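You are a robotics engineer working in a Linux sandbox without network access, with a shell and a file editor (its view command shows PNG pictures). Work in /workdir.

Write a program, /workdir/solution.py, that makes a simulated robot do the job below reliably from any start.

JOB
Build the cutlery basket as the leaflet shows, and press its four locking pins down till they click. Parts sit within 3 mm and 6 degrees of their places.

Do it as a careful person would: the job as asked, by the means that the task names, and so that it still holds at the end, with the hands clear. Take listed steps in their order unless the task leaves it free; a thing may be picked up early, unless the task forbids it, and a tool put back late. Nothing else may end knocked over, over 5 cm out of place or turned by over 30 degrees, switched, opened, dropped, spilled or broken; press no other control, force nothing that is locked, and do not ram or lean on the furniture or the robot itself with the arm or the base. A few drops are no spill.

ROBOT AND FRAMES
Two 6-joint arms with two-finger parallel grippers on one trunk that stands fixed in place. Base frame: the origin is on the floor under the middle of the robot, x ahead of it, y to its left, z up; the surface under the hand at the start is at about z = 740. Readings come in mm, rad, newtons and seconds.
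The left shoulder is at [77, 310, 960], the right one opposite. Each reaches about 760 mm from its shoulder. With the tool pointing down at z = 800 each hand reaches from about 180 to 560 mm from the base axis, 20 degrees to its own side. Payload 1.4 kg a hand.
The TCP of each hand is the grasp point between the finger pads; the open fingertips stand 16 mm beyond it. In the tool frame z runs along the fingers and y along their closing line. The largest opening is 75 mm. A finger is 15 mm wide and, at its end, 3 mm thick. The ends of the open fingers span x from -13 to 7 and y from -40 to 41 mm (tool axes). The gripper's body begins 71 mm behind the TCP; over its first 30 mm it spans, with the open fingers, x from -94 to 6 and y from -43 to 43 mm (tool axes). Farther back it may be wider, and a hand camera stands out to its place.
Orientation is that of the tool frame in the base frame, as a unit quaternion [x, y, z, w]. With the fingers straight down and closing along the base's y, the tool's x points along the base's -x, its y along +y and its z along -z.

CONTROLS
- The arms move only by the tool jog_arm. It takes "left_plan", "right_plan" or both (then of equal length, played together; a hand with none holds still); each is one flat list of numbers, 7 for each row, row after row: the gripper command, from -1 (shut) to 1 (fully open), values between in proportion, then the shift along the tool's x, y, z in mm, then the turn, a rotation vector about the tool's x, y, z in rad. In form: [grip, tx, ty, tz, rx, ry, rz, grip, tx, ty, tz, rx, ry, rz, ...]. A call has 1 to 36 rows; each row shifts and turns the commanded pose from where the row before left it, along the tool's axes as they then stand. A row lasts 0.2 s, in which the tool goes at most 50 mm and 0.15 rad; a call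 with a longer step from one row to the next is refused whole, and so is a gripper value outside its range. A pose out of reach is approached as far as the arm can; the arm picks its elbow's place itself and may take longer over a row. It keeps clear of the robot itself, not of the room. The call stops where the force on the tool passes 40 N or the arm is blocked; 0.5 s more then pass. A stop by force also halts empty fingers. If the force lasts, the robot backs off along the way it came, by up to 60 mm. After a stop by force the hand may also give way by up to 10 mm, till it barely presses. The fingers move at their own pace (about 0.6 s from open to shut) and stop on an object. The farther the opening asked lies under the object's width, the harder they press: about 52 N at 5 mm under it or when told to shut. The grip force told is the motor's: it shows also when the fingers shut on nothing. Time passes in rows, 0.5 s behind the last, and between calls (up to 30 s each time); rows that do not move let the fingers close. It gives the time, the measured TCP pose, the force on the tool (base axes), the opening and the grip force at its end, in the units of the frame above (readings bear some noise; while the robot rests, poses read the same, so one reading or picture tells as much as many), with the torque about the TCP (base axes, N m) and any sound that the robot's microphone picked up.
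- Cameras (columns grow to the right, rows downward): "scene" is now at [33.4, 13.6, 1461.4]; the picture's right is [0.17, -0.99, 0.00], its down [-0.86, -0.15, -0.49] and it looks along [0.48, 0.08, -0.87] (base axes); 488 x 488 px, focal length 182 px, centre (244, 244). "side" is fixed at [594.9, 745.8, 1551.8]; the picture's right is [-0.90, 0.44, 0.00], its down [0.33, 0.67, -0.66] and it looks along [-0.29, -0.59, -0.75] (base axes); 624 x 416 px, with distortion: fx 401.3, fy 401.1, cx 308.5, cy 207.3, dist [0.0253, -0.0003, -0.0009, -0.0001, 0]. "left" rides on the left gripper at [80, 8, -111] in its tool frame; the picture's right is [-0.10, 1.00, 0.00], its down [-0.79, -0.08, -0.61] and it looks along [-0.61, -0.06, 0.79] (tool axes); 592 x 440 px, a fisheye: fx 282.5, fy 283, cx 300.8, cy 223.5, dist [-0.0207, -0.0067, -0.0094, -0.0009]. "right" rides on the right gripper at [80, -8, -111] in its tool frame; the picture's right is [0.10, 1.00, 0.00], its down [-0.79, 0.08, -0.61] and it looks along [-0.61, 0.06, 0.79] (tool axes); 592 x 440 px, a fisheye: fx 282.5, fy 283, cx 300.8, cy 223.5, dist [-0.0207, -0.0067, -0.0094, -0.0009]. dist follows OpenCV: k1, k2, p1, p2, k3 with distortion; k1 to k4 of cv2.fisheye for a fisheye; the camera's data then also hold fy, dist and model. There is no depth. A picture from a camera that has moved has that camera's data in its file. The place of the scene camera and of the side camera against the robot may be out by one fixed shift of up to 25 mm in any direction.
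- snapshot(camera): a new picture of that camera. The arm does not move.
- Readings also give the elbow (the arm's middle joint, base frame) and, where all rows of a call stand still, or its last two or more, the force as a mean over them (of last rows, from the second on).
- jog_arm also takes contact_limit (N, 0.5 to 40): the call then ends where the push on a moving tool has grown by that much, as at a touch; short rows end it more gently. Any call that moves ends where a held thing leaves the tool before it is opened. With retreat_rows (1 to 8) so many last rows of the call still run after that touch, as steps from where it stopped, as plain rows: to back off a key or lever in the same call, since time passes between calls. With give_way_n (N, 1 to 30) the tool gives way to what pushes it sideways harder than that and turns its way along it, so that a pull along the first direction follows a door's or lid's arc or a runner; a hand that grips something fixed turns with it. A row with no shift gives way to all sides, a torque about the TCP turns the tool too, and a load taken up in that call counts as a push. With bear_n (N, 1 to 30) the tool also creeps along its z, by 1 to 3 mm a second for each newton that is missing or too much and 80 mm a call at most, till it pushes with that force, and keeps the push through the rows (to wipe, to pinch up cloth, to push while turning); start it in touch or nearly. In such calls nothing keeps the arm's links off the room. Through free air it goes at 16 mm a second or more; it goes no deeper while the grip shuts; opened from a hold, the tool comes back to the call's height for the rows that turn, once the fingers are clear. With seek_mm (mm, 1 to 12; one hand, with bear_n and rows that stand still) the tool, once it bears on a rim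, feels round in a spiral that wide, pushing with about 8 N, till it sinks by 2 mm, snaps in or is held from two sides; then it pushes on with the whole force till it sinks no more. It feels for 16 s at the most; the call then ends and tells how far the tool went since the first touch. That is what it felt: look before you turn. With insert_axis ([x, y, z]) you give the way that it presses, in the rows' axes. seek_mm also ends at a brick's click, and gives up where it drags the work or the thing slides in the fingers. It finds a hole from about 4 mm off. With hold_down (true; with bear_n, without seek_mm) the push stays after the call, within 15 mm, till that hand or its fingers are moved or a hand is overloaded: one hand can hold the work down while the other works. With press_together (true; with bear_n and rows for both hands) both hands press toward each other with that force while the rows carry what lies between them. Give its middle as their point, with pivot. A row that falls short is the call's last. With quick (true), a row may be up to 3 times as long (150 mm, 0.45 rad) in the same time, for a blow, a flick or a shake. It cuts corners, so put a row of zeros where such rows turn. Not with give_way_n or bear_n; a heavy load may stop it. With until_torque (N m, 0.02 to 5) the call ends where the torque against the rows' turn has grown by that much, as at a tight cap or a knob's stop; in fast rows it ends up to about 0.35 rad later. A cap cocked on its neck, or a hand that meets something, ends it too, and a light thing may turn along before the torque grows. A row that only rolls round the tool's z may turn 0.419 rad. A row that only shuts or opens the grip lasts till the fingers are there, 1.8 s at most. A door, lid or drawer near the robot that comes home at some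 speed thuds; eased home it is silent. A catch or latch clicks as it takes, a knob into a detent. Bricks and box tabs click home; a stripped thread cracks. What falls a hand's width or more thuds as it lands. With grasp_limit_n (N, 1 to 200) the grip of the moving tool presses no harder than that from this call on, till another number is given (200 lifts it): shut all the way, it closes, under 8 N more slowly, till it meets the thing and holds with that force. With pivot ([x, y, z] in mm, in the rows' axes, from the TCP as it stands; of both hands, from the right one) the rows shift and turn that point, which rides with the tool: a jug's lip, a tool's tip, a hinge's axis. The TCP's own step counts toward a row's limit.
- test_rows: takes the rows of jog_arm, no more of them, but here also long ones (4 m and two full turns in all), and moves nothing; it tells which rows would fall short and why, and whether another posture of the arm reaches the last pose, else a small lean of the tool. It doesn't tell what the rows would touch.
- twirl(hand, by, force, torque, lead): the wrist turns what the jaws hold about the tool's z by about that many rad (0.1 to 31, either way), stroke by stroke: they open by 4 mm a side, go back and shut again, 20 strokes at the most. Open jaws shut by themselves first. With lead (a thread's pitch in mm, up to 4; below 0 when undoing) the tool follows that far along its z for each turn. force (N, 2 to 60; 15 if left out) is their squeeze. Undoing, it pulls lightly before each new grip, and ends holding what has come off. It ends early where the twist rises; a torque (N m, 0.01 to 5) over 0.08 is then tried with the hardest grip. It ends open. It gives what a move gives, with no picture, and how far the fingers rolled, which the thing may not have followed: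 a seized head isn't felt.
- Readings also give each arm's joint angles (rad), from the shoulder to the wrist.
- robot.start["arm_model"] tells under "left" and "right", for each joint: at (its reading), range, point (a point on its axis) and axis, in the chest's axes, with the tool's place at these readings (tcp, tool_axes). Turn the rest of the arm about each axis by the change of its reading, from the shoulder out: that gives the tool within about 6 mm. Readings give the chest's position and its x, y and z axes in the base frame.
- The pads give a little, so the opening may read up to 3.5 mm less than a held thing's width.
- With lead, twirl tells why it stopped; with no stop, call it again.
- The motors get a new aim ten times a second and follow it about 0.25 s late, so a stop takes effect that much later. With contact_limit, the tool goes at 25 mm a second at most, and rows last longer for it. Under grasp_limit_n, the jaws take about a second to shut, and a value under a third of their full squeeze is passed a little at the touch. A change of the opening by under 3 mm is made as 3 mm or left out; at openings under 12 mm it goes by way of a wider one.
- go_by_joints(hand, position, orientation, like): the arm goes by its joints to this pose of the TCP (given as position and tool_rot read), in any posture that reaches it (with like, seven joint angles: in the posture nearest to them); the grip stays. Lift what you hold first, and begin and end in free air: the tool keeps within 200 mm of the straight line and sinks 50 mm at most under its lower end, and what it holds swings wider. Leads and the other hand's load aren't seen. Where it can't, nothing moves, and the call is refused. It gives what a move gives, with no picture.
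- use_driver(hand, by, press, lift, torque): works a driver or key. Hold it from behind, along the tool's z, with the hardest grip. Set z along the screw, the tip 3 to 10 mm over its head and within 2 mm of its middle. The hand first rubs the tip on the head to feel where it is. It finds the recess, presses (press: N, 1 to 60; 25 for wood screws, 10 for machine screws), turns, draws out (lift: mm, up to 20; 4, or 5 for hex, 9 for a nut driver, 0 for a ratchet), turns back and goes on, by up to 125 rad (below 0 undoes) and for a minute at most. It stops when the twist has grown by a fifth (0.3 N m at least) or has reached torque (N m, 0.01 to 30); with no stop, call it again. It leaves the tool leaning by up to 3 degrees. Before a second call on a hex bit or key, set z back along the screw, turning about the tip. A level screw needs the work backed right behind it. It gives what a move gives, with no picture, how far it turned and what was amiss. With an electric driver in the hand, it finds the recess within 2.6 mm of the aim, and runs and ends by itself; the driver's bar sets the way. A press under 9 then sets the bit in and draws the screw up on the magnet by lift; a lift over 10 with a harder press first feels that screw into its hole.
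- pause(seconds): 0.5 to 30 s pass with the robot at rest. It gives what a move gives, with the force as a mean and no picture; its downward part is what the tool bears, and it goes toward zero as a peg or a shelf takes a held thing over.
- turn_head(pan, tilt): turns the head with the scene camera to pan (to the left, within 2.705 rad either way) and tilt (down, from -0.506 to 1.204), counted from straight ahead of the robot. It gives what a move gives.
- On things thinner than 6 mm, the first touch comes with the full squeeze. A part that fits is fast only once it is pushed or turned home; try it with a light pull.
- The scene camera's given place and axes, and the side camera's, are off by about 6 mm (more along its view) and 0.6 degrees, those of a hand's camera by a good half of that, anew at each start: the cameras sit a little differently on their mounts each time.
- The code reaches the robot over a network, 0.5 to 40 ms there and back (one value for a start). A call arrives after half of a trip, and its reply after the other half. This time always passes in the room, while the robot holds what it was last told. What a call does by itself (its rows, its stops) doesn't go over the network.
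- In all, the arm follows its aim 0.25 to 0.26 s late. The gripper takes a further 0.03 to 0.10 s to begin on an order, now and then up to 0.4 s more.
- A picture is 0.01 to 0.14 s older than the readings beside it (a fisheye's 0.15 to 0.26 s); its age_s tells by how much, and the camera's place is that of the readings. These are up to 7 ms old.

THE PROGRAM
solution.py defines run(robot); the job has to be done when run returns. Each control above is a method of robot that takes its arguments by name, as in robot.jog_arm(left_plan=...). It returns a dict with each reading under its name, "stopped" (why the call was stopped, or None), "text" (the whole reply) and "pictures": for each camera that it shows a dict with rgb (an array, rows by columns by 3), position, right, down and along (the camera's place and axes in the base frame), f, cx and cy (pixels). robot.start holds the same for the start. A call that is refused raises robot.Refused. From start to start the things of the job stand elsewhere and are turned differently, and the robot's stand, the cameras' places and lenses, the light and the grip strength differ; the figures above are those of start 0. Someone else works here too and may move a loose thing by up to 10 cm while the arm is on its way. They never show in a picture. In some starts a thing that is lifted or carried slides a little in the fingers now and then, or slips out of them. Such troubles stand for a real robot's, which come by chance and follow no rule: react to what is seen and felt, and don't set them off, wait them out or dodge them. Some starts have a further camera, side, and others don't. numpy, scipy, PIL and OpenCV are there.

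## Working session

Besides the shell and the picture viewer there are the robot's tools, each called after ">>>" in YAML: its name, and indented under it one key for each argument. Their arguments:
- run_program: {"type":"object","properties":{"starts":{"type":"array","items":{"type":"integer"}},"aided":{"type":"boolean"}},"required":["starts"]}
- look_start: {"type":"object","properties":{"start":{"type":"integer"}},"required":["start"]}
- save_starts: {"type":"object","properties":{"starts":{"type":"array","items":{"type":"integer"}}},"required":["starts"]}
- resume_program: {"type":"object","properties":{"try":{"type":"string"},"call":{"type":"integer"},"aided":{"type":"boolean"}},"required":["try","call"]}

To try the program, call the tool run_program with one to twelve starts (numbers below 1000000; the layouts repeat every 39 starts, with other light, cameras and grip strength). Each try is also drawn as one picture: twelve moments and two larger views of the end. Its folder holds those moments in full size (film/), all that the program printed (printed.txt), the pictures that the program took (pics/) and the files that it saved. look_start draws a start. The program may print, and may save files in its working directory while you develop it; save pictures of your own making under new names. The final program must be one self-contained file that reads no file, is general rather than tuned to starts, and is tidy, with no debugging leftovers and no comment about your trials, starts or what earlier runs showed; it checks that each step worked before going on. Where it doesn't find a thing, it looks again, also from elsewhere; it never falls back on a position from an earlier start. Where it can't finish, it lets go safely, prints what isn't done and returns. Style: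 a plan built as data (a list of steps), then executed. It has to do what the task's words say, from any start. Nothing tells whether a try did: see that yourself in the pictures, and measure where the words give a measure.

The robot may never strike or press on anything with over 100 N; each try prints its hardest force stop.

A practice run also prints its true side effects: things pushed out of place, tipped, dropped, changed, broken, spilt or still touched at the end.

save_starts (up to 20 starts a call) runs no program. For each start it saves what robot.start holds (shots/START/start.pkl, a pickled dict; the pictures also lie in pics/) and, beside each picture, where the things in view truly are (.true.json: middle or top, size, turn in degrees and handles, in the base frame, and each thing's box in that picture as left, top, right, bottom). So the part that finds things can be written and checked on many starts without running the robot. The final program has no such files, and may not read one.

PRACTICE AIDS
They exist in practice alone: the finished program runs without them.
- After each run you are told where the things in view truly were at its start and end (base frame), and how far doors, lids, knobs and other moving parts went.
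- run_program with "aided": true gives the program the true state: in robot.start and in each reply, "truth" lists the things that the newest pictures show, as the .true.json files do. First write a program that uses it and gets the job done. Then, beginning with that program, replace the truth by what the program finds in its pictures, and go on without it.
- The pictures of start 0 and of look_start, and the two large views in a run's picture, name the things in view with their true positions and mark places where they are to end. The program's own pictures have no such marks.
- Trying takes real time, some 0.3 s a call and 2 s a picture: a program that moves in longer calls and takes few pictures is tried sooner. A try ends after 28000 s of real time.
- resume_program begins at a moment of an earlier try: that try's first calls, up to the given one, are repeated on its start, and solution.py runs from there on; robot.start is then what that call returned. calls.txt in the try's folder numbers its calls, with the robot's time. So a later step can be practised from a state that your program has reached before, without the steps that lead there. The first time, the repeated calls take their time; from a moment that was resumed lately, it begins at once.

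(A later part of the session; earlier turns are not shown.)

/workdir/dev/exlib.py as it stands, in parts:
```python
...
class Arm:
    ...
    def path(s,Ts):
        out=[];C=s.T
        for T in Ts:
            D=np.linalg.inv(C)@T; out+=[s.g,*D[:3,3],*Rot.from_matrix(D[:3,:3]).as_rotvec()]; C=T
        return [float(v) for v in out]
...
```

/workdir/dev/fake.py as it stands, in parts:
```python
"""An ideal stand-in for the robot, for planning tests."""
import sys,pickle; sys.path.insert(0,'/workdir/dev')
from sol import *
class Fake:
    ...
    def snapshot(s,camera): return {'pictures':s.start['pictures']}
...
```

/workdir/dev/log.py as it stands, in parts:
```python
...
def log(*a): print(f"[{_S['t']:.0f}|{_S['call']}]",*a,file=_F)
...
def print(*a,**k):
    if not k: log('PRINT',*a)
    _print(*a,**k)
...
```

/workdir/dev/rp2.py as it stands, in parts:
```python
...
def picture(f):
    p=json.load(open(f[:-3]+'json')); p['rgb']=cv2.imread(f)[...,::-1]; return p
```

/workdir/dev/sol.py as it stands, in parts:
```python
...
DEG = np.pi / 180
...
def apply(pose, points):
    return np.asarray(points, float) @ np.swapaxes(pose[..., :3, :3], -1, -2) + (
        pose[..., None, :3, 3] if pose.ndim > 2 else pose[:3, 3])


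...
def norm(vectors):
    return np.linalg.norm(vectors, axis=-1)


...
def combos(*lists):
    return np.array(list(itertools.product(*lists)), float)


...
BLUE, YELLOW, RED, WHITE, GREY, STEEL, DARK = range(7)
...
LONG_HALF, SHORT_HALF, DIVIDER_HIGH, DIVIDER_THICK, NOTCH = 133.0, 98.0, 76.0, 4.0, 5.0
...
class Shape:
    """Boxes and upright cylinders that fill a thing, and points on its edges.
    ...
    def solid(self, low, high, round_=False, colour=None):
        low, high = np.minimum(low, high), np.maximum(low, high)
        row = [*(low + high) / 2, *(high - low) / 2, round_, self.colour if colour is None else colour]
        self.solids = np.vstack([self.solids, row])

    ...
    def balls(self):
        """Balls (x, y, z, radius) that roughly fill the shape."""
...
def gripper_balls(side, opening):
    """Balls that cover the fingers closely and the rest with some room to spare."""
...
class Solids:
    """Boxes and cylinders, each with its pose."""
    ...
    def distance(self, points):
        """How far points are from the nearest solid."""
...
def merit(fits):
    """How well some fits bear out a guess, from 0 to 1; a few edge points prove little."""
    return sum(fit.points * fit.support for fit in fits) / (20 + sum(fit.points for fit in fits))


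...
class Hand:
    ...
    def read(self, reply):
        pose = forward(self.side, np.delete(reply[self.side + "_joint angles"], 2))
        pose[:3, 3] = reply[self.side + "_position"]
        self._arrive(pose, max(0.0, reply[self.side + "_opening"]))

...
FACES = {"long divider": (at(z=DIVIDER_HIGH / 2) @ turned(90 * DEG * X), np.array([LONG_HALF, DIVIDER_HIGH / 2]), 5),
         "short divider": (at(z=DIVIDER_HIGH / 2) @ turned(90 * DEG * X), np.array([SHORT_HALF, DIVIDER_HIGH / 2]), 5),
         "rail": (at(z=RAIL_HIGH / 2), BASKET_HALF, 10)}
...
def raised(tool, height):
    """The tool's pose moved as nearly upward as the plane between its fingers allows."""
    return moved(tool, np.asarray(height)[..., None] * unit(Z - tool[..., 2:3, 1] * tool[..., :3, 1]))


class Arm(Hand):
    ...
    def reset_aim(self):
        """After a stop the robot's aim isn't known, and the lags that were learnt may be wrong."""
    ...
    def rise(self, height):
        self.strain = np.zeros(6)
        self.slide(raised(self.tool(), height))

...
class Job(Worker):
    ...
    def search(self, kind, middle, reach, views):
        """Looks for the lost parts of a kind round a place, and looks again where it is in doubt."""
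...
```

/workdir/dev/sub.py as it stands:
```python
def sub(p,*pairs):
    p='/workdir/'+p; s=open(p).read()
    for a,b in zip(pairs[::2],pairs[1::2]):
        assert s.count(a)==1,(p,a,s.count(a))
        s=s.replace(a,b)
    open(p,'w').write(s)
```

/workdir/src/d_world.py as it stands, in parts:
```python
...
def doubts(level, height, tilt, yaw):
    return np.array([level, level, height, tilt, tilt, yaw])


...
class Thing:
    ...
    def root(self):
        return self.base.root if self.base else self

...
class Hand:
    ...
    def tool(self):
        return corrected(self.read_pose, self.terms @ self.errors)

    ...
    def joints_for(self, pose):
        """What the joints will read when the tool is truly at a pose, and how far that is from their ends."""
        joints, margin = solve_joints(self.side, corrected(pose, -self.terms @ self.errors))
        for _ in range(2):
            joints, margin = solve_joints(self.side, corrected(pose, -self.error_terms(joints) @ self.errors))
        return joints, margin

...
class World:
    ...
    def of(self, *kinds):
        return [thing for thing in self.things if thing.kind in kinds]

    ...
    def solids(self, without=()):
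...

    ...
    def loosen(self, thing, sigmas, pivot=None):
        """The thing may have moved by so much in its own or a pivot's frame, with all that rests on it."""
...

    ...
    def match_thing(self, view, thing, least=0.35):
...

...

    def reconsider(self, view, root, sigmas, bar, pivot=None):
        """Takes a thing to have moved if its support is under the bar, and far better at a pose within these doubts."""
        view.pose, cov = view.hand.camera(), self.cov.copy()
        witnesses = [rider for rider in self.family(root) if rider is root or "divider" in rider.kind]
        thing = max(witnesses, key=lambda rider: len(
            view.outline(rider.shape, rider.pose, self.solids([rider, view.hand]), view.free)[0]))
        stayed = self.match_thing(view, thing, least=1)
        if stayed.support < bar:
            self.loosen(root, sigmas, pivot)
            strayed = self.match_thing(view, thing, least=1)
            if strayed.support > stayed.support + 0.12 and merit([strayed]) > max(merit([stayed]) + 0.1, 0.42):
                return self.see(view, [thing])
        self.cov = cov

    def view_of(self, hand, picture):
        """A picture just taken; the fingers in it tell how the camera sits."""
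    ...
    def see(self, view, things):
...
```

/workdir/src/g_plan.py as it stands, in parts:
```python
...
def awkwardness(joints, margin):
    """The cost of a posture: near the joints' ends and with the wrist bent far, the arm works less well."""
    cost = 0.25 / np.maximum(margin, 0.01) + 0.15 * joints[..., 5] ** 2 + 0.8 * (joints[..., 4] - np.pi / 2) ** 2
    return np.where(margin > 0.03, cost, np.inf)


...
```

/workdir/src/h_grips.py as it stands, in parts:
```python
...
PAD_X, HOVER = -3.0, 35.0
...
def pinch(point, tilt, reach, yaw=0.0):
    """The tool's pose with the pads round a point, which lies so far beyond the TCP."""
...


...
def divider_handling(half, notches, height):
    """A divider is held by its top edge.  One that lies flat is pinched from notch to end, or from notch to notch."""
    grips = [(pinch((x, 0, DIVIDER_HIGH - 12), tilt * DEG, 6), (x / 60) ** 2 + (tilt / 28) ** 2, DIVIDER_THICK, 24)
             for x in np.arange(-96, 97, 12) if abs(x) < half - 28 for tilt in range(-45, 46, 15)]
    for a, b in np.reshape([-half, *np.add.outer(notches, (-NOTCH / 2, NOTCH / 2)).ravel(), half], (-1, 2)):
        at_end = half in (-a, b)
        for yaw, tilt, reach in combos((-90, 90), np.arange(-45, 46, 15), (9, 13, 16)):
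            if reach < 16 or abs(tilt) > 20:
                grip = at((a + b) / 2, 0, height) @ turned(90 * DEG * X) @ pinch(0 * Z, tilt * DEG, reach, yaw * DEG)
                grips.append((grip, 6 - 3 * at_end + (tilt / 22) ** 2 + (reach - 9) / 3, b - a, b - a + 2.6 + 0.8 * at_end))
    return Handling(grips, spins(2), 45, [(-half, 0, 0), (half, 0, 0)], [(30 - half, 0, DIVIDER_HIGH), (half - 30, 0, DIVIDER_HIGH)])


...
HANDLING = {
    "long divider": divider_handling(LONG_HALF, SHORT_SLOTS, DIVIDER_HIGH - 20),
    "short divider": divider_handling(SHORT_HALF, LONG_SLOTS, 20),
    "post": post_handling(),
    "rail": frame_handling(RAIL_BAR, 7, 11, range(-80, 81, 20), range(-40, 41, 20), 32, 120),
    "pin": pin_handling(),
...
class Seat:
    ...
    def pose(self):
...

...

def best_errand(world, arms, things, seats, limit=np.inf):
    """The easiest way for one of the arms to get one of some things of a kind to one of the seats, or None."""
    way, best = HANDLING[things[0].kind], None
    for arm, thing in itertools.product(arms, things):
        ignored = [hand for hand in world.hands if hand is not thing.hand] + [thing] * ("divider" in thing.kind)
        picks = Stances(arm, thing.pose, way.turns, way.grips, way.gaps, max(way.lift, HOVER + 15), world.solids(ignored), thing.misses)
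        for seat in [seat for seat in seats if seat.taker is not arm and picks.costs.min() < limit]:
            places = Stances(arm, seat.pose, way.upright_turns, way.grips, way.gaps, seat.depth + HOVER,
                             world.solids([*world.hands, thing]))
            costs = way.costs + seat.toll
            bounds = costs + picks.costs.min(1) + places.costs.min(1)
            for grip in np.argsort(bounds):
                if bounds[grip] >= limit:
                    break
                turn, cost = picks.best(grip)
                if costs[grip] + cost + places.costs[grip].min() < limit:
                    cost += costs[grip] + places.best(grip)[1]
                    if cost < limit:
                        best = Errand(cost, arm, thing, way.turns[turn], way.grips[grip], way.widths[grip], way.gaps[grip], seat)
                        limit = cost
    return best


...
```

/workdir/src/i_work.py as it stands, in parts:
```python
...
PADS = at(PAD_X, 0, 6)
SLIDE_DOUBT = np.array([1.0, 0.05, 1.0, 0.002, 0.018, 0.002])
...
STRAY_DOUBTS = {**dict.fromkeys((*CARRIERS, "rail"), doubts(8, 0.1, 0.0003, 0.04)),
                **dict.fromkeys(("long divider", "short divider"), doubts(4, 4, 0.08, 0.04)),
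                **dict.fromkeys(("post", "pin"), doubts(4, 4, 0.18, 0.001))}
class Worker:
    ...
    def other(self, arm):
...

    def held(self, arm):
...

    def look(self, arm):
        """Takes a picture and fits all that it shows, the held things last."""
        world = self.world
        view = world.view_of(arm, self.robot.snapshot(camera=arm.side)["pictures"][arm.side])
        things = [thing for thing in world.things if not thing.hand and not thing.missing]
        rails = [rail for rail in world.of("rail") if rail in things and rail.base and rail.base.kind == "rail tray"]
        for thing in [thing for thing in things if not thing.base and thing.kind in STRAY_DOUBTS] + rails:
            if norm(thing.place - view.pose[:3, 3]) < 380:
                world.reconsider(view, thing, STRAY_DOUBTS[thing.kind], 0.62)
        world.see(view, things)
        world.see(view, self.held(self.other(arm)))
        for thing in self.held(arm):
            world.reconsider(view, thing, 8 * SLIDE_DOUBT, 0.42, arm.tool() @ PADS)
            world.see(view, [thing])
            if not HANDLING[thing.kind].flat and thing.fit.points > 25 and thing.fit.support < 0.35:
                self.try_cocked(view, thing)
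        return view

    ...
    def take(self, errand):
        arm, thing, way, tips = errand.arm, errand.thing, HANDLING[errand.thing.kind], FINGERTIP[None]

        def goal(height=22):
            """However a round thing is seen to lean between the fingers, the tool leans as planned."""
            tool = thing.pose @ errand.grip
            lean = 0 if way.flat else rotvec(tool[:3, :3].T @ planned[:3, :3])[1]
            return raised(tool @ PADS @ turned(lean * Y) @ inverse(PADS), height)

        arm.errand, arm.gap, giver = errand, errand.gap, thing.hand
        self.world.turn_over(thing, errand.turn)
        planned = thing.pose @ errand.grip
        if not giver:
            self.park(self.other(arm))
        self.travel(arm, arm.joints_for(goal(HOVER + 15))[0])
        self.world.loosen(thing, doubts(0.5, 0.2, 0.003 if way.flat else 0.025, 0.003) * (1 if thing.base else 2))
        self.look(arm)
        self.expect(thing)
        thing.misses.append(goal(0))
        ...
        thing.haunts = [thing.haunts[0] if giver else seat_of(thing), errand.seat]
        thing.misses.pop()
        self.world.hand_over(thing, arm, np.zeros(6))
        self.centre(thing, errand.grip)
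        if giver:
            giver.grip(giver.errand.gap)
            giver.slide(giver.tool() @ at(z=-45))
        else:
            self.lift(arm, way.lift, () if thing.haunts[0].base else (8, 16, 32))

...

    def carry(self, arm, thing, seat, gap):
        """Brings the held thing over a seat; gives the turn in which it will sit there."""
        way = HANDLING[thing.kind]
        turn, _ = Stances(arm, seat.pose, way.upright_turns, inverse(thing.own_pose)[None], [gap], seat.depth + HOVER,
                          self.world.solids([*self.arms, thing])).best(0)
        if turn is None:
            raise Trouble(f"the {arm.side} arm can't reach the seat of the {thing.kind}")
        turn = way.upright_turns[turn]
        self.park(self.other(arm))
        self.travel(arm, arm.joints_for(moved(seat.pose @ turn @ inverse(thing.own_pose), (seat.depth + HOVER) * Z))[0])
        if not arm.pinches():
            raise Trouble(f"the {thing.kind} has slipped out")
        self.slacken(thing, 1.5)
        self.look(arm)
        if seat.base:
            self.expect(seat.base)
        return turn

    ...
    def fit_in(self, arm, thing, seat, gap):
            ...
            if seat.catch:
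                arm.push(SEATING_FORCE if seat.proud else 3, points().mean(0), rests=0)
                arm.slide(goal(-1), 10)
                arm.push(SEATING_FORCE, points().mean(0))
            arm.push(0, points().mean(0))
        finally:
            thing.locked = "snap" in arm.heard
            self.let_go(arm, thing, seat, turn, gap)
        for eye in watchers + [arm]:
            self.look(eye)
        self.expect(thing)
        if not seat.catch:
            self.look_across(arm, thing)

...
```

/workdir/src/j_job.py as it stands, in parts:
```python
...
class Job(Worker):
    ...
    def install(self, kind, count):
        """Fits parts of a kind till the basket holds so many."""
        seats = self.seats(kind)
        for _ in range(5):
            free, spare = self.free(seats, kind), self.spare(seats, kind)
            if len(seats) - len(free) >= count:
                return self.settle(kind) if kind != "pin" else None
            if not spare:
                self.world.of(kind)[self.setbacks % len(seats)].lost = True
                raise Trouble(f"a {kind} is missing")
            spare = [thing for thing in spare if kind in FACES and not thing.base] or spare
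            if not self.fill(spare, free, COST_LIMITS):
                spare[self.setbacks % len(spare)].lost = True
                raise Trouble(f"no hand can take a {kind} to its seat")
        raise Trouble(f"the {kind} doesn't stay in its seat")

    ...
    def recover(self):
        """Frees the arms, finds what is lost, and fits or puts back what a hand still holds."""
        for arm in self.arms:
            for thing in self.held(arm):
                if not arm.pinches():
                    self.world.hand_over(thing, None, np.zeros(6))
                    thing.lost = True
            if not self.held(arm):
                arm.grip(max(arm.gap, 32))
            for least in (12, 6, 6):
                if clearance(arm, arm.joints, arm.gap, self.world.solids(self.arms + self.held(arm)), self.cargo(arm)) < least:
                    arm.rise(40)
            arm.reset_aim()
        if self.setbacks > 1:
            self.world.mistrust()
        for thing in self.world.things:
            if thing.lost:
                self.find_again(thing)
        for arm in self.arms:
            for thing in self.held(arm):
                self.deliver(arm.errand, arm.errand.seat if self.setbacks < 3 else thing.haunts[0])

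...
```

```bash
cd /workdir/runs; python3 - <<'E'
import re,glob,numpy as np
for f in sorted(glob.glob('01[789]*/log.txt')+glob.glob('02[023]*/log.txt')):
    L=open(f).read().split('\n'); kind=None
    for i,l in enumerate(L):
        m=re.search(r'\] FIT ([a-z ]+) seat',l)
        if m:
            kind=m.group(1); rec=None
            for k in L[i+1:i+6]:
                r=re.search(r'RECON '+kind+r' \[(.*?)\]',k)
                if r: rec=np.array(r.group(1).split(),float)
                t=re.search(r't-e \[(.*?)\] tilt (\d+)',k)
                if t:
                    te=np.array(t.group(1).split(),float); tot=te+(rec if rec is not None else 0)
                    if np.linalg.norm(tot)>5: print(f[:-8],kind,'recon',rec,'t-e',te,t.group(2),re.search(r'\w+\*:\S+',k).group(0) if '*' in k else '')
                    break
                if 'Setback' in k: print(f[:-8],kind,k[:70]); break
E
sed -n '/^def finger_lines/,/^SHAPES/p' ../src/b_models.py | head -90
```

```text
018_start1 long divider recon None t-e [-19.5   1.2  -0.5] 3 lo*:26/0.92
018_start1 long divider recon None t-e [20.3 -0.8  0. ] 1 lo*:27/0.68
018_start22 pin [1090|569] PRINT Setback: the right arm was stopped in row 11 (right h
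018_start26 pin [912|472] PRINT Setback: the right arm was stopped in row 10 (right ha
018_start26 pin recon None t-e [ 17.2 -55.3 -26.8] 41 pi*:16/0.13!
018_start30 post recon [-1.1  0.7 -3.8] t-e [ 2.7 -0.6 -2.1] 66 po*:38/0.81
018_start30 long divider recon None t-e [ 0.2 -2.1 -5.3] 0 lo*:40/0.89(1.2)
018_start30 short divider recon None t-e [ 3.6 -0.4 -4.9] 1 sh*:61/0.54(2.8)
018_start30 short divider recon None t-e [  1.9  -0.1 -13.6] 5 sh*:67/0.73(1.6)
018_start30 short divider recon None t-e [  4.1   0.1 -10.4] 3 sh*:63/0.65(1.9)
018_start34 post recon None t-e [ 0.8  5.8 -1.6] 68 po*:38/0.78
018_start34 long divider recon None t-e [-0.3  1.  -5.7] 2 lo*:26/0.56(1.4)
018_start37 long divider [516|206] PRINT Setback: the left arm was stopped in row 6 (left hand)
018_start37 pin recon None t-e [-5.  -0.2 -0.6] 2 pi*:71/0.68
018_start37 pin recon None t-e [-5.4 -1.5  1. ] 3 pi*:68/0.72(2.0)
018_start37 pin recon None t-e [-3.9 -3.   1.4] 2 pi*:67/0.66
018_start37 pin recon None t-e [-3.  -2.4 -3.4] 4 pi*:68/0.67(1.3)
018_start5 post recon [ 0.6 -9.6 10.8] t-e [ 0.   0.8 -1.4] 0 po*:47/0.74
018_start5 short divider recon None t-e [-0.7  0.5 -8.4] 0 sh*:25/0.89(1.6)
019_start11 pin recon None t-e [ -0.9 -11.9  -4. ] 17 pi*:70/0.21!
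019_start13 long divider recon None t-e [ 1.4  0.2 -6. ] 0 lo*:27/0.95(1.4)
019_start13 post recon [-1.4  1.  -8.3] t-e [ 0.7 -0.5 -0.9] 1 po*:59/0.74
019_start22 post recon None t-e [ 0.1 -2.1 -7.1] 120 po*:40/0.60
019_start22 post recon [ 0.8 -0.9 -4.3] t-e [ 0.6 -1.9 -1.6] 177 po*:42/0.81
019_start22 long divider recon None t-e [-0.6  0.3 -5.7] 1 lo*:26/0.49(1.1)
019_start3 post recon None t-e [ 0.3 -0.2 -5.4] 1 po*:33/0.72
019_start37 post recon None t-e [-0.5 -2.1 -5.7] 178 po*:30/0.78
019_start37 pin recon None t-e [12.7  5.  -3. ] 9 pi*:68/0.48!
019_start5 post [104|43] PRINT Setback: the right arm was stopped in row 8 (right hand
019_start5 long divider recon [  2.    0.1 -15. ] t-e [-1.1 -0.  -3.5] 1 lo*:26/0.73
019_start5 short divider recon None t-e [ 20.2  30.6 -26.3] 4 sh*:26/0.44!
019_start5 short divider [650|334] PRINT Setback: it found no way there; nothing moved
019_start5 short divider recon None t-e [ -0.   -1.8 -20.5] 2 sh*:25/0.84(4.0)
019_start8 post recon None t-e [  2.8 -11.5  -0.8] 150 po*:31/0.39!
019_start8 short divider recon None t-e [ 0.6  1.1 -6. ] 1 sh*:27/0.83(1.6)
019_start9 post recon None t-e [-12.8   4.1  -3.1] 1 po*:35/0.59(1.3)
019_start9 post recon None t-e [-14.5   1.7  -1.9] 89 po*:36/0.60(1.4)
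019_start9 post recon None t-e [-12.4   0.   -5. ] 1 po*:35/0.55
020_start21 pin [1036|592] PRINT Setback: the right arm was stopped in row 11 (right h
020_start31 post recon None t-e [ 0.2 -0.5 -5.1] 177 po*:31/0.73(1.7)
020_start31 short divider [483|235] PRINT Setback: the left arm was stopped in row 14 (left hand
020_start48 post recon None t-e [ 0.3  0.6 -6.8] 179 po*:32/0.70(1.1)
020_start48 post recon [ 1.5  6.6 -0.9] t-e [-0.9  1.1 -0.8] 178 po*:53/0.84
020_start5 post [226|92] PRINT Setback: the left arm can't reach the seat of the post
020_start5 post [230|96] PRINT Setback: the left arm can't reach the seat of the post
020_start5 post [234|100] PRINT Setback: the left arm can't reach the seat of the post
020_start5 post recon None t-e [ 0.3 -3.8 -3.9] 118 po*:36/0.81
020_start5 long divider recon None t-e [ -1.1  -0.8 -19.4] 2 lo*:22/0.45!
020_start5 short divider [512|247] PRINT Setback: the left arm was stopped in row 10 (left hand
020_start5 short divider [554|270] PRINT Setback: the left arm can't reach the seat of the shor
020_start5 short divider [556|273] PRINT Setback: the left arm can't reach the seat of the shor
020_start5 short divider recon None t-e [-0.1 -4.1 -7.9] 7 sh*:26/0.71(1.5)
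020_start51 long divider [449|187] PRINT Setback: the left arm was stopped in row 20 (left hand
020_start51 long divider recon None t-e [ 0.1 -4.3 -3.4] 0 lo*:27/0.15!
020_start51 long divider recon None t-e [-2.9  4.2  2.5] 13 lo*:26/0.07!
020_start51 long divider recon None t-e [-0.6 10.9 -9.7] 1 lo*:26/0.12!
020_start9 post recon None t-e [ 1.1  0.3 -5.1] 179 po*:27/0.73(1.5)
020_start9 post recon None t-e [ 0.6 -8.3 -1.3] 175 po*:33/0.30!
022_start43 post recon None t-e [ 5.9 -0.8 -1.5] 165 po*:50/0.50!
022_start43 post [320|121] PRINT Setback: the left arm was stopped in row 8 (left hand)
022_start44 post recon [ 3.2  7.7 -8. ] t-e [ 1.1 -0.8 -1.2] 180 po*:57/0.87
022_start44 post [728|362] PRINT Setback: the right arm was stopped in row 8 (right han
022_start44 pin [1187|624] PRINT Setback: the right arm can't reach the seat of the pi
022_start44 pin [1189|627] PRINT Setback: the right arm can't reach the seat of the pi
022_start44 pin recon None t-e [-12.8  -2.4  12. ] 25 pi*:63/0.50!
022_start53 post recon None t-e [ 0.2 -1.  -5.1] 1 po*:36/0.72(2.0)
022_start54 post recon None t-e [-3.9 -2.9  1.5] 1 po*:50/0.65(1.1)
022_start58 long divider recon None t-e [ 0.5 -0.1 -5. ] 0 lo*:25/0.90
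022_start59 post [191|79] PRINT Setback: the right arm can't reach the seat of the post
022_start73 pin recon None t-e [-3.1 -7.6  4.3] 2 pi*:65/0.69(1.2)
022_start9 pin recon None t-e [ 5.5 22.9 -5.1] 6 pi*:50/0.57(2.2)
022_start9 pin [1223|642] PRINT Setback: the right arm can't reach the seat of the pi
022_start9 pin recon None t-e [ 4.2  0.3 -2.8] 5 pi*:58/0.68(1.3)
022_start9 pin recon None t-e [-14.1  47.6  -3. ] 2 pi*:77/0.71
023_start31 short divider [312|165] PRINT Setback: dropped for the test
023_start41 short divider [178|89] PRINT Setback: dropped for the test
023_start42 long divider [200|96] PRINT Setback: dropped for the test
023_start45 short divider [310|162] PRINT Setback: dropped for the test
023_start46 short divider recon None t-e [  0.2   0.3 -11.2] 7 sh*:36/0.93(2.9)
023_start46 short divider [331|162] PRINT Setback: dropped for the test
023_start47 long divider [80|27] PRINT Setback: dropped for the test
023_start48 short divider [286|144] PRINT Setback: dropped for the test
023_start49 long divider recon None t-e [ -0.4   2.1 -19.8] 6 lo*:26/0.38!
023_start49 long divider [229|119] PRINT Setback: dropped for the test
023_start50 short divider [287|141] PRINT Setback: dropped for the test
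023_start55 long divider [116|46] PRINT Setback: dropped for the test
023_start56 short divider [218|111] PRINT Setback: dropped for the test
023_start56 short divider [470|228] PRINT Setback: the left arm can't reach the seat of the shor
023_start56 short divider [479|234] PRINT Setback: the left arm can't reach the seat of the shor
023_start56 short divider [493|242] PRINT Setback: the divider tray isn't where it was
023_start57 long divider [115|46] PRINT Setback: dropped for the test
023_start57 long divider recon None t-e [  0.  -13.4 -10.5] 1 lo*:24/0.31!
def finger_lines(side, opening):
    for sign in (-1, 1):
        way = sign if side == "right" else -sign
        yield way, *(np.array(line[sign]) * [1, way, 1] + way * opening / 2 * Y for line in (FINGER_BACKS, FINGER_PADS))


def fingers_shape(side, opening):
    shape = Shape(DARK)
    to_camera = unit(X - Z)
    for way, back, pad in finger_lines(side, opening):
        shape.line(back[0], back[1], to_camera, Z, 1.0, crease=ASLANT)
        for a, b in zip(back[1:], back[2:]):
            shape.line(a, b, to_camera, way * Y, 2.5, crease=ASLANT)
        if opening > 18:
            shape.line(*pad, to_camera, -way * Y, 3.0, crease=ASLANT)
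    return shape


def rod_shape(radius, low, high):
    shape = Shape(DARK)
    shape.barrel(low, high, radius)
    return shape


def stand_shape():
    """The plate that carries both arms, their feet, and the head's mast with room to spare."""
    shape = Shape(DARK)
    shape.solid((-60, -450, 838), (195, 450, 896))
    for y in (-300, 300):
        shape.barrel(896, 1000, 50, (SHOULDER[0], y))
    shape.barrel(896, 1600, 75, (-35, 0))
    return shape


# A finger in slices along the tool's z: the slice's place, its far edge and its thickness.
FINGER_SLICES = ((13.8, -11, 3.6), (5, -22, 6), (-5, -35, 9), (-16, -50, 12.5), (-29, -68, 17), (-44, -86, 21), (-60, -97, 24))
STAND, UPPER_ARM_ROD, FOREARM_ROD, WRIST_MOTOR = stand_shape(), rod_shape(42, 0, 300), rod_shape(52, -40, 260), rod_shape(38, -30, 98)


def gripper_shape(side, opening):
    shape = Shape(DARK)
    for (z, far, thick), way in itertools.product(FINGER_SLICES, (-1, 1)):
        shape.solid((far, way * opening / 2, min(z + 7, 16)), (8, way * (opening / 2 + thick), z - 7))
    shape.solid((-94, -48, -101), (8, 48, -64))
    shape.barrel(-280, -101, 33, (-TCP_OFFSET, 0))
    y = 9 if side == "left" else -9
    shape.solid((-20, y - 9, -138), (75, y + 9, -118))
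    shape.solid((70, y - 15, -140), (107, y + 15, -103))
    return shape


def gripper_balls(side, opening):
    """Balls that cover the fingers closely and the rest with some room to spare."""
    fingers = [(x, way * (opening + thick) / 2, z, thick / 2 + 0.4) for z, far, thick in FINGER_SLICES for way in (-1, 1)
               for x in np.linspace(far + thick / 2, 7.5 - thick / 2, 6)]
    camera = 9 if side == "left" else -9
    body = [(x, y, -80, 14) for x, y in combos(np.linspace(-86, -2, 5), np.linspace(-36, 36, 4))]
    body += [(x, y, -98, 22) for x, y in combos((-76, -12), (-26, 0, 26))]
    body += [(-TCP_OFFSET, 0, z, 42) for z in (-120, -170)] + [(x, camera, -128, 20) for x in (10, 35, 60)]
    horns = [(-91, way * (opening / 2 + y), -53, 4) for way in (-1, 1) for y in (3, 12, 21)]
    return np.array(fingers + horns + body + [(88, camera, -121, 28)])
```

```bash
cd /workdir/runs/023_start45; awk '/DROP/{f=1} f' log.txt | grep -v "  run 0\|grip 32" | grep -v "v[0-9]* [lr] *$" | cut -c1-200 | head -100
```

```text
[310|162] DROP short divider 5 0.74 [394.5  93.1 852.9]
[310|162] PRINT Setback: dropped for the test
[311|163]   grip 36 35.7
[314|166] SEEK short divider [394.4  93.4 853.1]
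[317|168]   v58 l sh:89/0.82 
[322|170]   v59 l sh:89/0.82 
[328|172]   v60 l sh:89/0.82 
[333|174]   v61 l sh:89/0.82 
[333|174]   sweep short divider 0 False [394.5  93.4 853. ] 0.21
[333|174]   sweep short divider 0 False [394.5  93.4 853. ] 0.21
[342|177]   v62 r sh:89/0.82 
[346|179]   v63 r sh:89/0.82 le:30/0.91(4.2) 
[355|182]   v64 l sh:89/0.82 
[358|184]   v65 l sh:89/0.82 
[361|186]   v66 l sh:89/0.82 
[361|186]   flat [(0.85, [408.0, 160.0, 748.0], [0.0, -0.45, 0.89])]
[361|186] POSTS [([365.0, -83.0, 746.0], 0), ([365.0, -16.0, 746.0], 1), ([408.0, 160.0, 748.0], 27)]
[361|186] FOUND short divider [408.2 160.2 746.7]
[361|186] SEEK post [ 469.  -309.   739.9]
[374|189]   v67 r sh:0/0.00! 
[378|191]   v68 r sh:0/0.00! le:56/0.92(2.1) 
[378|191]   sweep post 0 False [ 469.  -309.   739.9] 0.19
[383|193]   v69 r pi:39/0.91(2.0) sh:0/0.00! 
[386|195]   v70 r sh:21/0.99(1.7) sh:0/0.00! 
[389|197]   v71 r sh:0/0.00! 
[392|199]   v72 r pi:38/0.92(1.8) sh:0/0.00! le:24/0.96(2.6) 
[395|201]   v73 r pi:39/0.93(1.7) sh:0/0.00! 
[395|201]   loose [(0.97, [370.0, -329.0, 786.0]), (0.95, [554.0, -195.0, 777.0]), (0.8, [647.0, -242.0, 768.0]), (0.37, [534.0, -228.0, 786.0]), (0.37, [334.0, -227.0, 783.0])]
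[413|203]   v74 r sh:0/0.00! le:33/0.94(2.6) 
[416|205]   v75 r sh:0/0.00! 
[416|205]   loose [(0.45, [314.0, -235.0, 754.0]), (0.4, [541.0, -227.0, 788.0]), (0.39, [427.0, -238.0, 756.0]), (0.38, [497.0, -237.0, 757.0]), (0.36, [636.0, -264.0, 766.0])]
[434|207]   v76 r sh:0/0.00! 
[437|209]   v77 r sh:0/0.00! 
[437|209]   loose [(0.42, [311.0, -237.0, 749.0]), (0.39, [457.0, -233.0, 772.0]), (0.38, [628.0, -262.0, 775.0]), (0.37, [545.0, -233.0, 774.0]), (0.37, [408.0, -237.0, 756.0])]
[437|209] PRINT Setback: a post isn't found
[458|210]   grip 36 35.7
[460|213] SEEK post [ 469.  -309.   739.9]
[463|215]   v78 r pi:27/0.94(2.0) sh:0/0.00! po:22/0.76(1.6) 
[467|217]   v79 r sh:0/0.00! le:59/0.87(1.8) 
[467|217]   sweep post 0 False [ 469.  -309.   739.9] 0.17
[472|219]   v80 r pi:39/0.95(2.0) sh:0/0.00! 
[475|221]   v81 r sh:0/0.00! 
[478|223]   v82 r sh:0/0.00! 
[481|225]   v83 r pi:38/0.92(2.7) sh:0/0.00! 
[484|227]   RECON post [-1.5 -0.4  1.4]
[484|227]   v84 r sh:0/0.00! le:22/0.90(2.7) 
[484|227]   loose [(0.95, [277.0, -248.0, 787.0]), (0.66, [224.0, -295.0, 751.0]), (0.62, [223.0, -382.0, 749.0]), (0.58, [221.0, -457.0, 747.0]), (0.45, [302.0, -473.0, 757.0])]
[484|227] POSTS [([368.0, -330.0, 789.0], 7), ([554.0, -195.0, 777.0], 0), ([647.0, -242.0, 768.0], 50), ([277.0, -248.0, 787.0], 1)]
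[484|227] FOUND post [ 277.6 -248.2  788.8]
[484|227] TAKE short divider left cost 8.0 at [408.  160.6 746.7] tool z [0.01, -0.74, -0.67] phi 0 grip [-66.8  -9.5  19.4] 65.69999999999999 q [ 0.1  0.8  1.6  0.6  0.7 -1.3]
[512|230]   v85 l sh:22/0.41! sh:126/0.73(1.6) t-e [-0.  -0.  -0.3] tilt 27
[515|232]   v86 l pi:22/0.61(3.8) sh:142/0.72 t-e [ 0.1 -0.   0. ] tilt 27
[517|234]   v87 l sh:121/0.69 t-e [0.1 0.1 0. ] tilt 27
[520|236]   v88 l sh:119/0.67 t-e [0.1 0.2 0. ] tilt 27
[522|238]   v89 l sh:119/0.69 t-e [0.1 0.2 0. ] tilt 27
[525|240]   v90 l sh:116/0.69 t-e [ 0.   0.2 -0. ] tilt 27
[529|241]   run 22 [ -4.9  -4.7 -11.4] 
[529|241] PRINT Setback: the fingers don't get round the short divider
[530|242]   grip 36 35.7
[532|244]   grip 65.69999999999999 66.1
[534|246] TAKE short divider left cost 10.9 at [408.3 160.2 746. ] tool z [0.01, -0.54, -0.84] phi 0 grip [66.8 -6.3 27.1] 65.69999999999999 q [0.1 0.6 2.3 0.3 1.  1.7]
[544|249]   v91 l ba:191/0.68(3.4) lo:44/0.36! sh:47/0.38! sh:92/0.86 t-e [ 0.6 -0.6 -0.3] tilt 25
[547|251]   v92 l ba:179/0.71 lo:26/0.44! sh:91/0.76 t-e [ 1.6  0.3 -0.5] tilt 26
[549|253]   v93 l ba:181/0.71(1.5) sh:32/0.43! sh:85/0.80 t-e [ 1.5  0.2 -0.6] tilt 27
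[552|255]   TRUEMOVE cutlery basket [361. -16. 775.] [360. -19. 775.]
[552|255]   v94 l ba:184/0.69(3.1) sh:33/0.40! sh:81/0.92 t-e [ 0.7 -0.5 -1. ] tilt 29
[554|257]   v95 l ba:194/0.71(2.4) lo:24/0.41! sh:92/0.91 t-e [ 1.7  0.2 -1. ] tilt 29
[556|259]   v96 l ba:191/0.71(1.2) lo:24/0.35! sh:91/0.89 t-e [ 1.6 -0.  -1. ] tilt 29
[561|260]   run 22 [ 2.1  3.4 -2. ] 
[562|261]   grip 0 0.0
[562|261] PRINT Setback: the fingers have missed the short divider
[563|262]   grip 36 35.7
[570|267] TAKE short divider left cost 11.9 at [407.  163.3 746.6] tool z [0.01, -0.72, -0.69] phi 0 grip [-66.8  -9.5  19.4] 65.69999999999999 q [ 0.1  0.8  1.6  0.6  0.8 -1.3]
[579|270]   TRUEMOVE cutlery basket [360. -19. 775.] [360. -31. 775.]
[579|270]   v97 l ba:45/0.50(2.9) sh:25/0.33! sh:123/0.21! t-e [ -7.4  18.  -25. ] tilt 107
[579|270] PRINT Setback: the short divider isn't where it was
[580|271]   grip 36 35.7
[582|273]   grip 65.69999999999999 66.1
[582|274] SEEK short divider [407.  163.2 746.6]
[586|276]   v98 l sh:123/0.21! t-e [ -7.4  18.  -25. ] tilt 107
[590|278]   v99 l sh:123/0.21! t-e [ -7.4  18.  -25. ] tilt 107
[590|278]   sweep short divider 0 False [407.  163.2 746.6] 0.18
[601|281]   v100 r sh:123/0.21! t-e [ -7.4  18.  -25. ] tilt 107
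[605|283]   v101 r sh:123/0.21! le:45/0.84(2.9) t-e [ -7.4  18.  -25. ] tilt 107
[613|286]   v102 l sh:123/0.21! t-e [ -7.4  18.  -25. ] tilt 107
[617|288]   v103 l sh:123/0.21! t-e [ -7.4  18.  -25. ] tilt 107
[620|290]   v104 l sh:123/0.21! t-e [ -7.4  18.  -25. ] tilt 107
[620|290]   flat [(0.3, [284.0, 264.0, 753.0], [-0.01, 0.64, 0.77])]
[630|292]   v105 l sh:123/0.21! t-e [ -7.4  18.  -25. ] tilt 107
[630|292]   flat [(0.44, [398.0, 133.0, 752.0], [0.02, -0.95, 0.31])]
[647|296]   v106 r sh:123/0.21! t-e [ -7.4  18.  -25. ] tilt 107
[647|296]   flat [(0.34, [307.0, 97.0, 746.0], [0.01, 1.0, -0.03])]
[647|296] PRINT Setback: a short divider isn't found
[653|297]   grip 36 35.7
[655|299]   grip 65.69999999999999 66.1
[656|300] SEEK short divider [407.  163.2 746.6]
[668|304]   v107 l sh:123/0.21! t-e [ -7.4  18.  -25. ] tilt 107
[672|306]   v108 l pi:22/0.94(2.4) sh:123/0.21! le:35/0.80(3.1) t-e [ -7.4  18.  -25. ] tilt 107
[672|306]   sweep short divider 0 False [407.  163.2 746.6] 0.06
[682|309]   v109 r sh:123/0.21! t-e [ -7.4  18.  -25. ] tilt 107
```

```bash
cd /workdir; cat dev/sub.py; cat > /tmp/e.py <<'E'
import sys; sys.path.insert(0,'/workdir/dev')
from sub import sub
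sub('src/h_grips.py','''    grips = [(pinch((x, 0, DIVIDER_HIGH - 12), tilt * DEG, 6), (x / 60) ** 2 + (tilt / 28) ** 2, DIVIDER_THICK, 24)
             for x in np.arange(-96, 97, 12) if abs(x) < half - 28 for tilt in range(-45, 46, 15)]
''','''    plate, body, grips = Shape(DARK), gripper_balls("right", 24)[-38:], []
    plate.solid((-half, -9, 0), (half, 9, DIVIDER_HIGH))
    for x, tilt, bite in combos(np.arange(-96, 97, 12), np.arange(-45, 46, 15), (12, 22)):
        grip = pinch((x, 0, DIVIDER_HIGH - bite), tilt * DEG, 6)
        if abs(x) < half - 28 and (Solids([(plate, np.eye(4))]).distance(apply(grip, body[:, :3])) - body[:, 3]).min() > 6:
            grips.append((grip, (x / 60) ** 2 + (tilt / 28) ** 2 + (22 - bite) / 5, DIVIDER_THICK, 24))
''','''def best_errand(''','''def lift_for(world, thing):
    """How far a thing has to come straight up; a divider may stand deep in the basket."""
    lift = HANDLING[thing.kind].lift
    if "divider" in thing.kind:
        lifted = apply(thing.pose, thing.shape.balls()[:, :3]) + lift * Z
        lift += 40 * (world.solids([*world.hands, thing]).distance(lifted).min() < 8)
    return lift


def best_errand(''','way.gaps, max(way.lift, HOVER + 15), world.solids(ignored), thing.misses)','''way.gaps, max(lift_for(world, thing), HOVER + 15),
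                        world.solids(ignored), thing.misses)''')
sub('src/i_work.py','''        arm.errand, arm.gap, giver = errand, errand.gap, thing.hand
''','''        arm.errand, arm.gap, giver, lift = errand, errand.gap, thing.hand, lift_for(self.world, thing)
''','self.lift(arm, way.lift, ()','self.lift(arm, lift, ()',
'''        world = self.world
        view = world.view_of(arm, self.robot.snapshot(camera=arm.side)["pictures"][arm.side])
        things = [thing for thing in world.things if not thing.hand and not thing.missing]
        rails = [rail for rail in world.of("rail") if rail in things and rail.base and rail.base.kind == "rail tray"]
        for thing in [thing for thing in things if not thing.base and thing.kind in STRAY_DOUBTS] + rails:
            if norm(thing.place - view.pose[:3, 3]) < 380:
                world.reconsider(view, thing, STRAY_DOUBTS[thing.kind], 0.62)
        world.see(view, things)
        world.see(view, self.held(self.other(arm)))
''','''        world, view = self.world, self.picture(arm)
        things = [thing for thing in world.things if not thing.hand and not thing.missing]
        rails = [rail for rail in world.of("rail") if rail in things and rail.base and rail.base.kind == "rail tray"]
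        loose = [thing for thing in things if not thing.base and thing.kind in STRAY_DOUBTS] + rails + list(suspects)
        strays = [thing for thing in loose if norm(thing.place - view.pose[:3, 3]) < 380
                  and world.witness(view, thing, STRAY_DOUBTS[thing.kind], 0.62)]
        if strays:
            view = self.picture(arm)
        for thing in strays:
            world.reconsider(view, thing, STRAY_DOUBTS[thing.kind], 0.62)
        world.see(view, things)
        for thing in self.held(self.other(arm)):
            if HANDLING[thing.kind].flat:
                world.reconsider(view, thing, 8 * SLIDE_DOUBT, 0.5, thing.hand.tool() @ PADS)
            world.see(view, [thing])
''','''    def look(self, arm):
        """Takes a picture and fits all that it shows, the held things last."""
''','''    def picture(self, arm):
        return self.world.view_of(arm, self.robot.snapshot(camera=arm.side)["pictures"][arm.side])

    def look(self, arm, suspects=()):
        """Fits all that a new picture shows, the held things last.

        Where a loose thing or one of the suspects seems to have moved, a second picture has to bear that out."""
''','''        for eye in watchers + [arm]:
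            self.look(eye)
''','''        for eye in watchers + [arm]:
            self.look(eye, [thing] * ("divider" in thing.kind))
''')
sub('src/d_world.py','''    def reconsider(self, view, root, sigmas, bar, pivot=None):
        """Takes a thing to have moved if its support is under the bar, and far better at a pose within these doubts."""
''','''    def witness(self, view, root, sigmas, bar, pivot=None):
        """A thing or a divider on it, if its support is under the bar and far better at a pose within these doubts."""
''','''        stayed = self.match_thing(view, thing, least=1)
        if stayed.support < bar:
            self.loosen(root, sigmas, pivot)
            strayed = self.match_thing(view, thing, least=1)
            if strayed.support > stayed.support + 0.12 and merit([strayed]) > max(merit([stayed]) + 0.1, 0.42):
                return self.see(view, [thing])
        self.cov = cov
''','''        stayed = strayed = self.match_thing(view, thing, least=1)
        if stayed.support < bar:
            self.loosen(root, sigmas, pivot)
            strayed = self.match_thing(view, thing, least=1)
        self.cov = cov
        better = strayed.support > stayed.support + 0.12 and merit([strayed]) > max(merit([stayed]) + 0.1, 0.42)
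        return thing if better else None

    def reconsider(self, view, root, sigmas, bar, pivot=None):
        """Takes a thing to have moved if there is a witness to that."""
        thing, cov = self.witness(view, root, sigmas, bar, pivot), self.cov.copy()
        if thing:
            self.loosen(root, sigmas, pivot)
            if not self.match_thing(view, thing).used:
                self.cov = cov
            self.see(view, [thing])
''')
sub('src/g_plan.py','''    """The cost of a posture: near the joints' ends and with the wrist bent far, the arm works less well."""
    cost = 0.25 / np.maximum(margin, 0.01) + 0.15 * joints[..., 5] ** 2 + 0.8 * (joints[..., 4] - np.pi / 2) ** 2
''','''    """The cost of a posture: near the joints' ends, stretched out or with the wrist bent far, the arm works less well."""
    cost = (0.25 / np.maximum(margin, 0.01) + 20 * np.maximum(0.9 - joints[..., 2], 0) ** 2
            + 0.15 * joints[..., 5] ** 2 + 0.8 * (joints[..., 4] - np.pi / 2) ** 2)
''')
sub('src/j_job.py','''                    arm.rise(40)
            arm.reset_aim()''','''                    self.back_off(arm)
            arm.reset_aim()''','if kind in FACES and not thing.base] or spare','if kind in FACES and "tray" not in thing.root.kind] or spare')
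sub('src/i_work.py','''    def carry(self''','''    def back_off(self, arm):
        """Goes up; an arm at the end of its reach has to come nearer for that."""
        if arm.joints_for(raised(arm.tool(), 40))[1] > 0:
            arm.rise(40)
        else:
            self.lift(arm, 40, (15, 30, 60))

    def carry(self''')
E
python3 /tmp/e.py; dev/build.sh; grep -n "reconsider" src/*.py; sed -n 1,40p dev/ds.py; cat dev/fake.py | head -50
```

```text
def sub(p,*pairs):
    p='/workdir/'+p; s=open(p).read()
    for a,b in zip(pairs[::2],pairs[1::2]):
        assert s.count(a)==1,(p,a,s.count(a))
        s=s.replace(a,b)
    open(p,'w').write(s)
src/d_world.py:286:    def reconsider(self, view, root, sigmas, bar, pivot=None):
src/i_work.py:61:            world.reconsider(view, thing, STRAY_DOUBTS[thing.kind], 0.62)
src/i_work.py:65:                world.reconsider(view, thing, 8 * SLIDE_DOUBT, 0.5, thing.hand.tool() @ PADS)
src/i_work.py:68:            world.reconsider(view, thing, 8 * SLIDE_DOUBT, 0.42, arm.tool() @ PADS)
import sys,glob,pickle,time,json
sys.path.insert(0,'/workdir/dev')
import sol
from sol import *
from mont import mont
np.set_printoptions(precision=2,suppress=True,linewidth=200)
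def truth_of(s):
    tr={}
    out=[]
    for f in sorted(glob.glob(f'/workdir/shots/{s}/pics/*.true.json')):
        for t in json.load(open(f))['things']:
            k=(t['name'],tuple(t['centre']))
            if k not in tr: tr[k]=t
    return list(tr.values())
def tpose(t):
    n=t['name']; c=np.array(t['centre']); y=np.radians(t['yaw'])
    if n=='cutlery basket': return 'basket',at(c[0],c[1],740,y)
    if n=='top rail': return 'rail',at(c[0],c[1],744,y)
    if 'divider' in n and 'tray' not in n: return n,at(c[0],c[1],744,y)
    if 'tray' in n: return n,at(c[0],c[1],740,y+np.pi/2)
    if n=='locking pin': return 'pin',at(c[0],c[1],c[2]-49)
    if n=='corner post': return 'post',at(*c)
    return None,None
def draw(view,w,things=None,scale=1,gamma=.7):
    im=cv2.resize((255*(np.clip(view.rgb[...,::-1],0,255)/255)**gamma).astype('u1'),None,fx=scale,fy=scale,interpolation=cv2.INTER_CUBIC)
    for t in things or w.things:
        px=view.outline(t.shape,t.pose,w.solids([t]),view.free)[0]
        col=(0,255,0) if t.fit and t.fit.used else (255,0,255)
        for p in px: 
            x,y=int((p[0]+.5)*scale),int((p[1]+.5)*scale); im[y:y+1+(scale>1),x:x+1+(scale>1)]=col
    return im
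STARTS=[1,2,4,5,6,9,10,12,18,24,28,34]
def load(s):
    L,tr=pickle.load(open(f'/workdir/runs/006_start{s}/log.pkl','rb'))
    st=dict(L[0][3]); st['pictures']={}
    w=World()
    hands={}
    for side in ('right','left'):
        l=[l for l in L if l[1]==side][0]; st=dict(l[3]); st['pictures']=l[2]['pictures']
        hands[side]=Hand(side,w,st)
"""An ideal stand-in for the robot, for planning tests."""
import sys,pickle; sys.path.insert(0,'/workdir/dev')
from sol import *
class Fake:
    def __init__(s,start):
        s.Refused=KeyError; s.start=pickle.load(open(f'/workdir/shots/{start}/start.pkl','rb')); s.t=0; s.open={'left':75,'right':75}
        s.T={k:forward(k,np.delete(s.start[k+'_joint angles'],2)) for k in s.open}
        from ds import truth_of
        s.start['truth']=truth_of(start)
    def reply(s):
        r={'stopped':None,'text':'','t':round(s.t,1)}
        for k,T in s.T.items(): r.update({k+'_position':T[:3,3].copy(),k+'_joint angles':np.insert(solve_joints(k,T)[0],2,0),k+'_opening':s.open[k]})
        return r
    def go_by_joints(s,**k): return s.reply()
    def snapshot(s,camera): return {'pictures':s.start['pictures']}
    def jog_arm(s,**k):
        for side in s.T:
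            if side+'_plan' in k:
                for r in np.reshape(k[side+'_plan'],(-1,7)):
                    assert norm(r[1:4])<=50 and norm(r[4:])<=.15
                    s.T[side]=nudged(s.T[side],r[1:]); s.open[side]=37.5*(r[0]+1); s.t+=.2
        s.t+=.5; return s.reply()
def true_job(s):
    from ds import truth_of,tpose
    J=Job(Fake(s)); w=J.world
    for t in truth_of(s):
        k,P=tpose(t)
        if k and k not in ('rail tray','pin','divider tray'): w.add(k,P,np.ones(6))
    J.basket,J.rail=w.of('basket')[0],w.of('rail')[0]
    J.rail_tray=w.add('rail tray',J.rail.pose@at(0,0,-4),np.ones(6))
    w.add('divider tray',sorted(w.of('short divider'),key=lambda t:t.place[1])[0].pose@at(0,0,-4),np.ones(6))
    for x in RACK_HOLES: w.add('pin',J.rail_tray.pose@at(x,PIN_RACK_Y,8),np.ones(6))
    w.add('leaflet',at(J.rail.place[0]+215,J.basket.place[1]-60,747)@turned(Y*LEAFLET_LEAN),np.ones(6))
    return J
def true_job2(s):
    from ds import truth_of
    J=true_job(s); w=J.world; tr=[t for t in truth_of(s) if t['name']=='corner post']; ry=yaw_of(J.rail.pose)
    far=0
    for p,t in zip(w.of('post'),tr):
        x,y,_=apply(inverse(J.rail.pose),p.place); tilt=t['tilt']
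        if tilt==90: az=np.radians(t['yaw']+90)
        elif x>190: az=0; far=p.place[0]+35*np.sin(tilt*DEG)+4-np.tan(LEAFLET_LEAN)*(p.place[2]+35*np.cos(tilt*DEG)-747)
        elif y>140: az=ry+np.pi/2
        elif abs(y)>70: az=ry+np.sign(y)*np.pi/2
        else: az=ry+(x<0)*np.pi
        p.own_pose=along(rot(Z*az)@rot(Y*min(tilt,180-tilt)*DEG)@Z,p.place); p.rack=tilt<4 and abs(p.place[2]-784)<1.2; p.tilt=tilt
    lf=w.of('leaflet')[0]
    lf.own_pose[0,3]=far or max(lf.own_pose[0,3]+10,max(p.place[0]+(38 if p.tilt==90 else 15) for p in w.of('post')))
    return J
```

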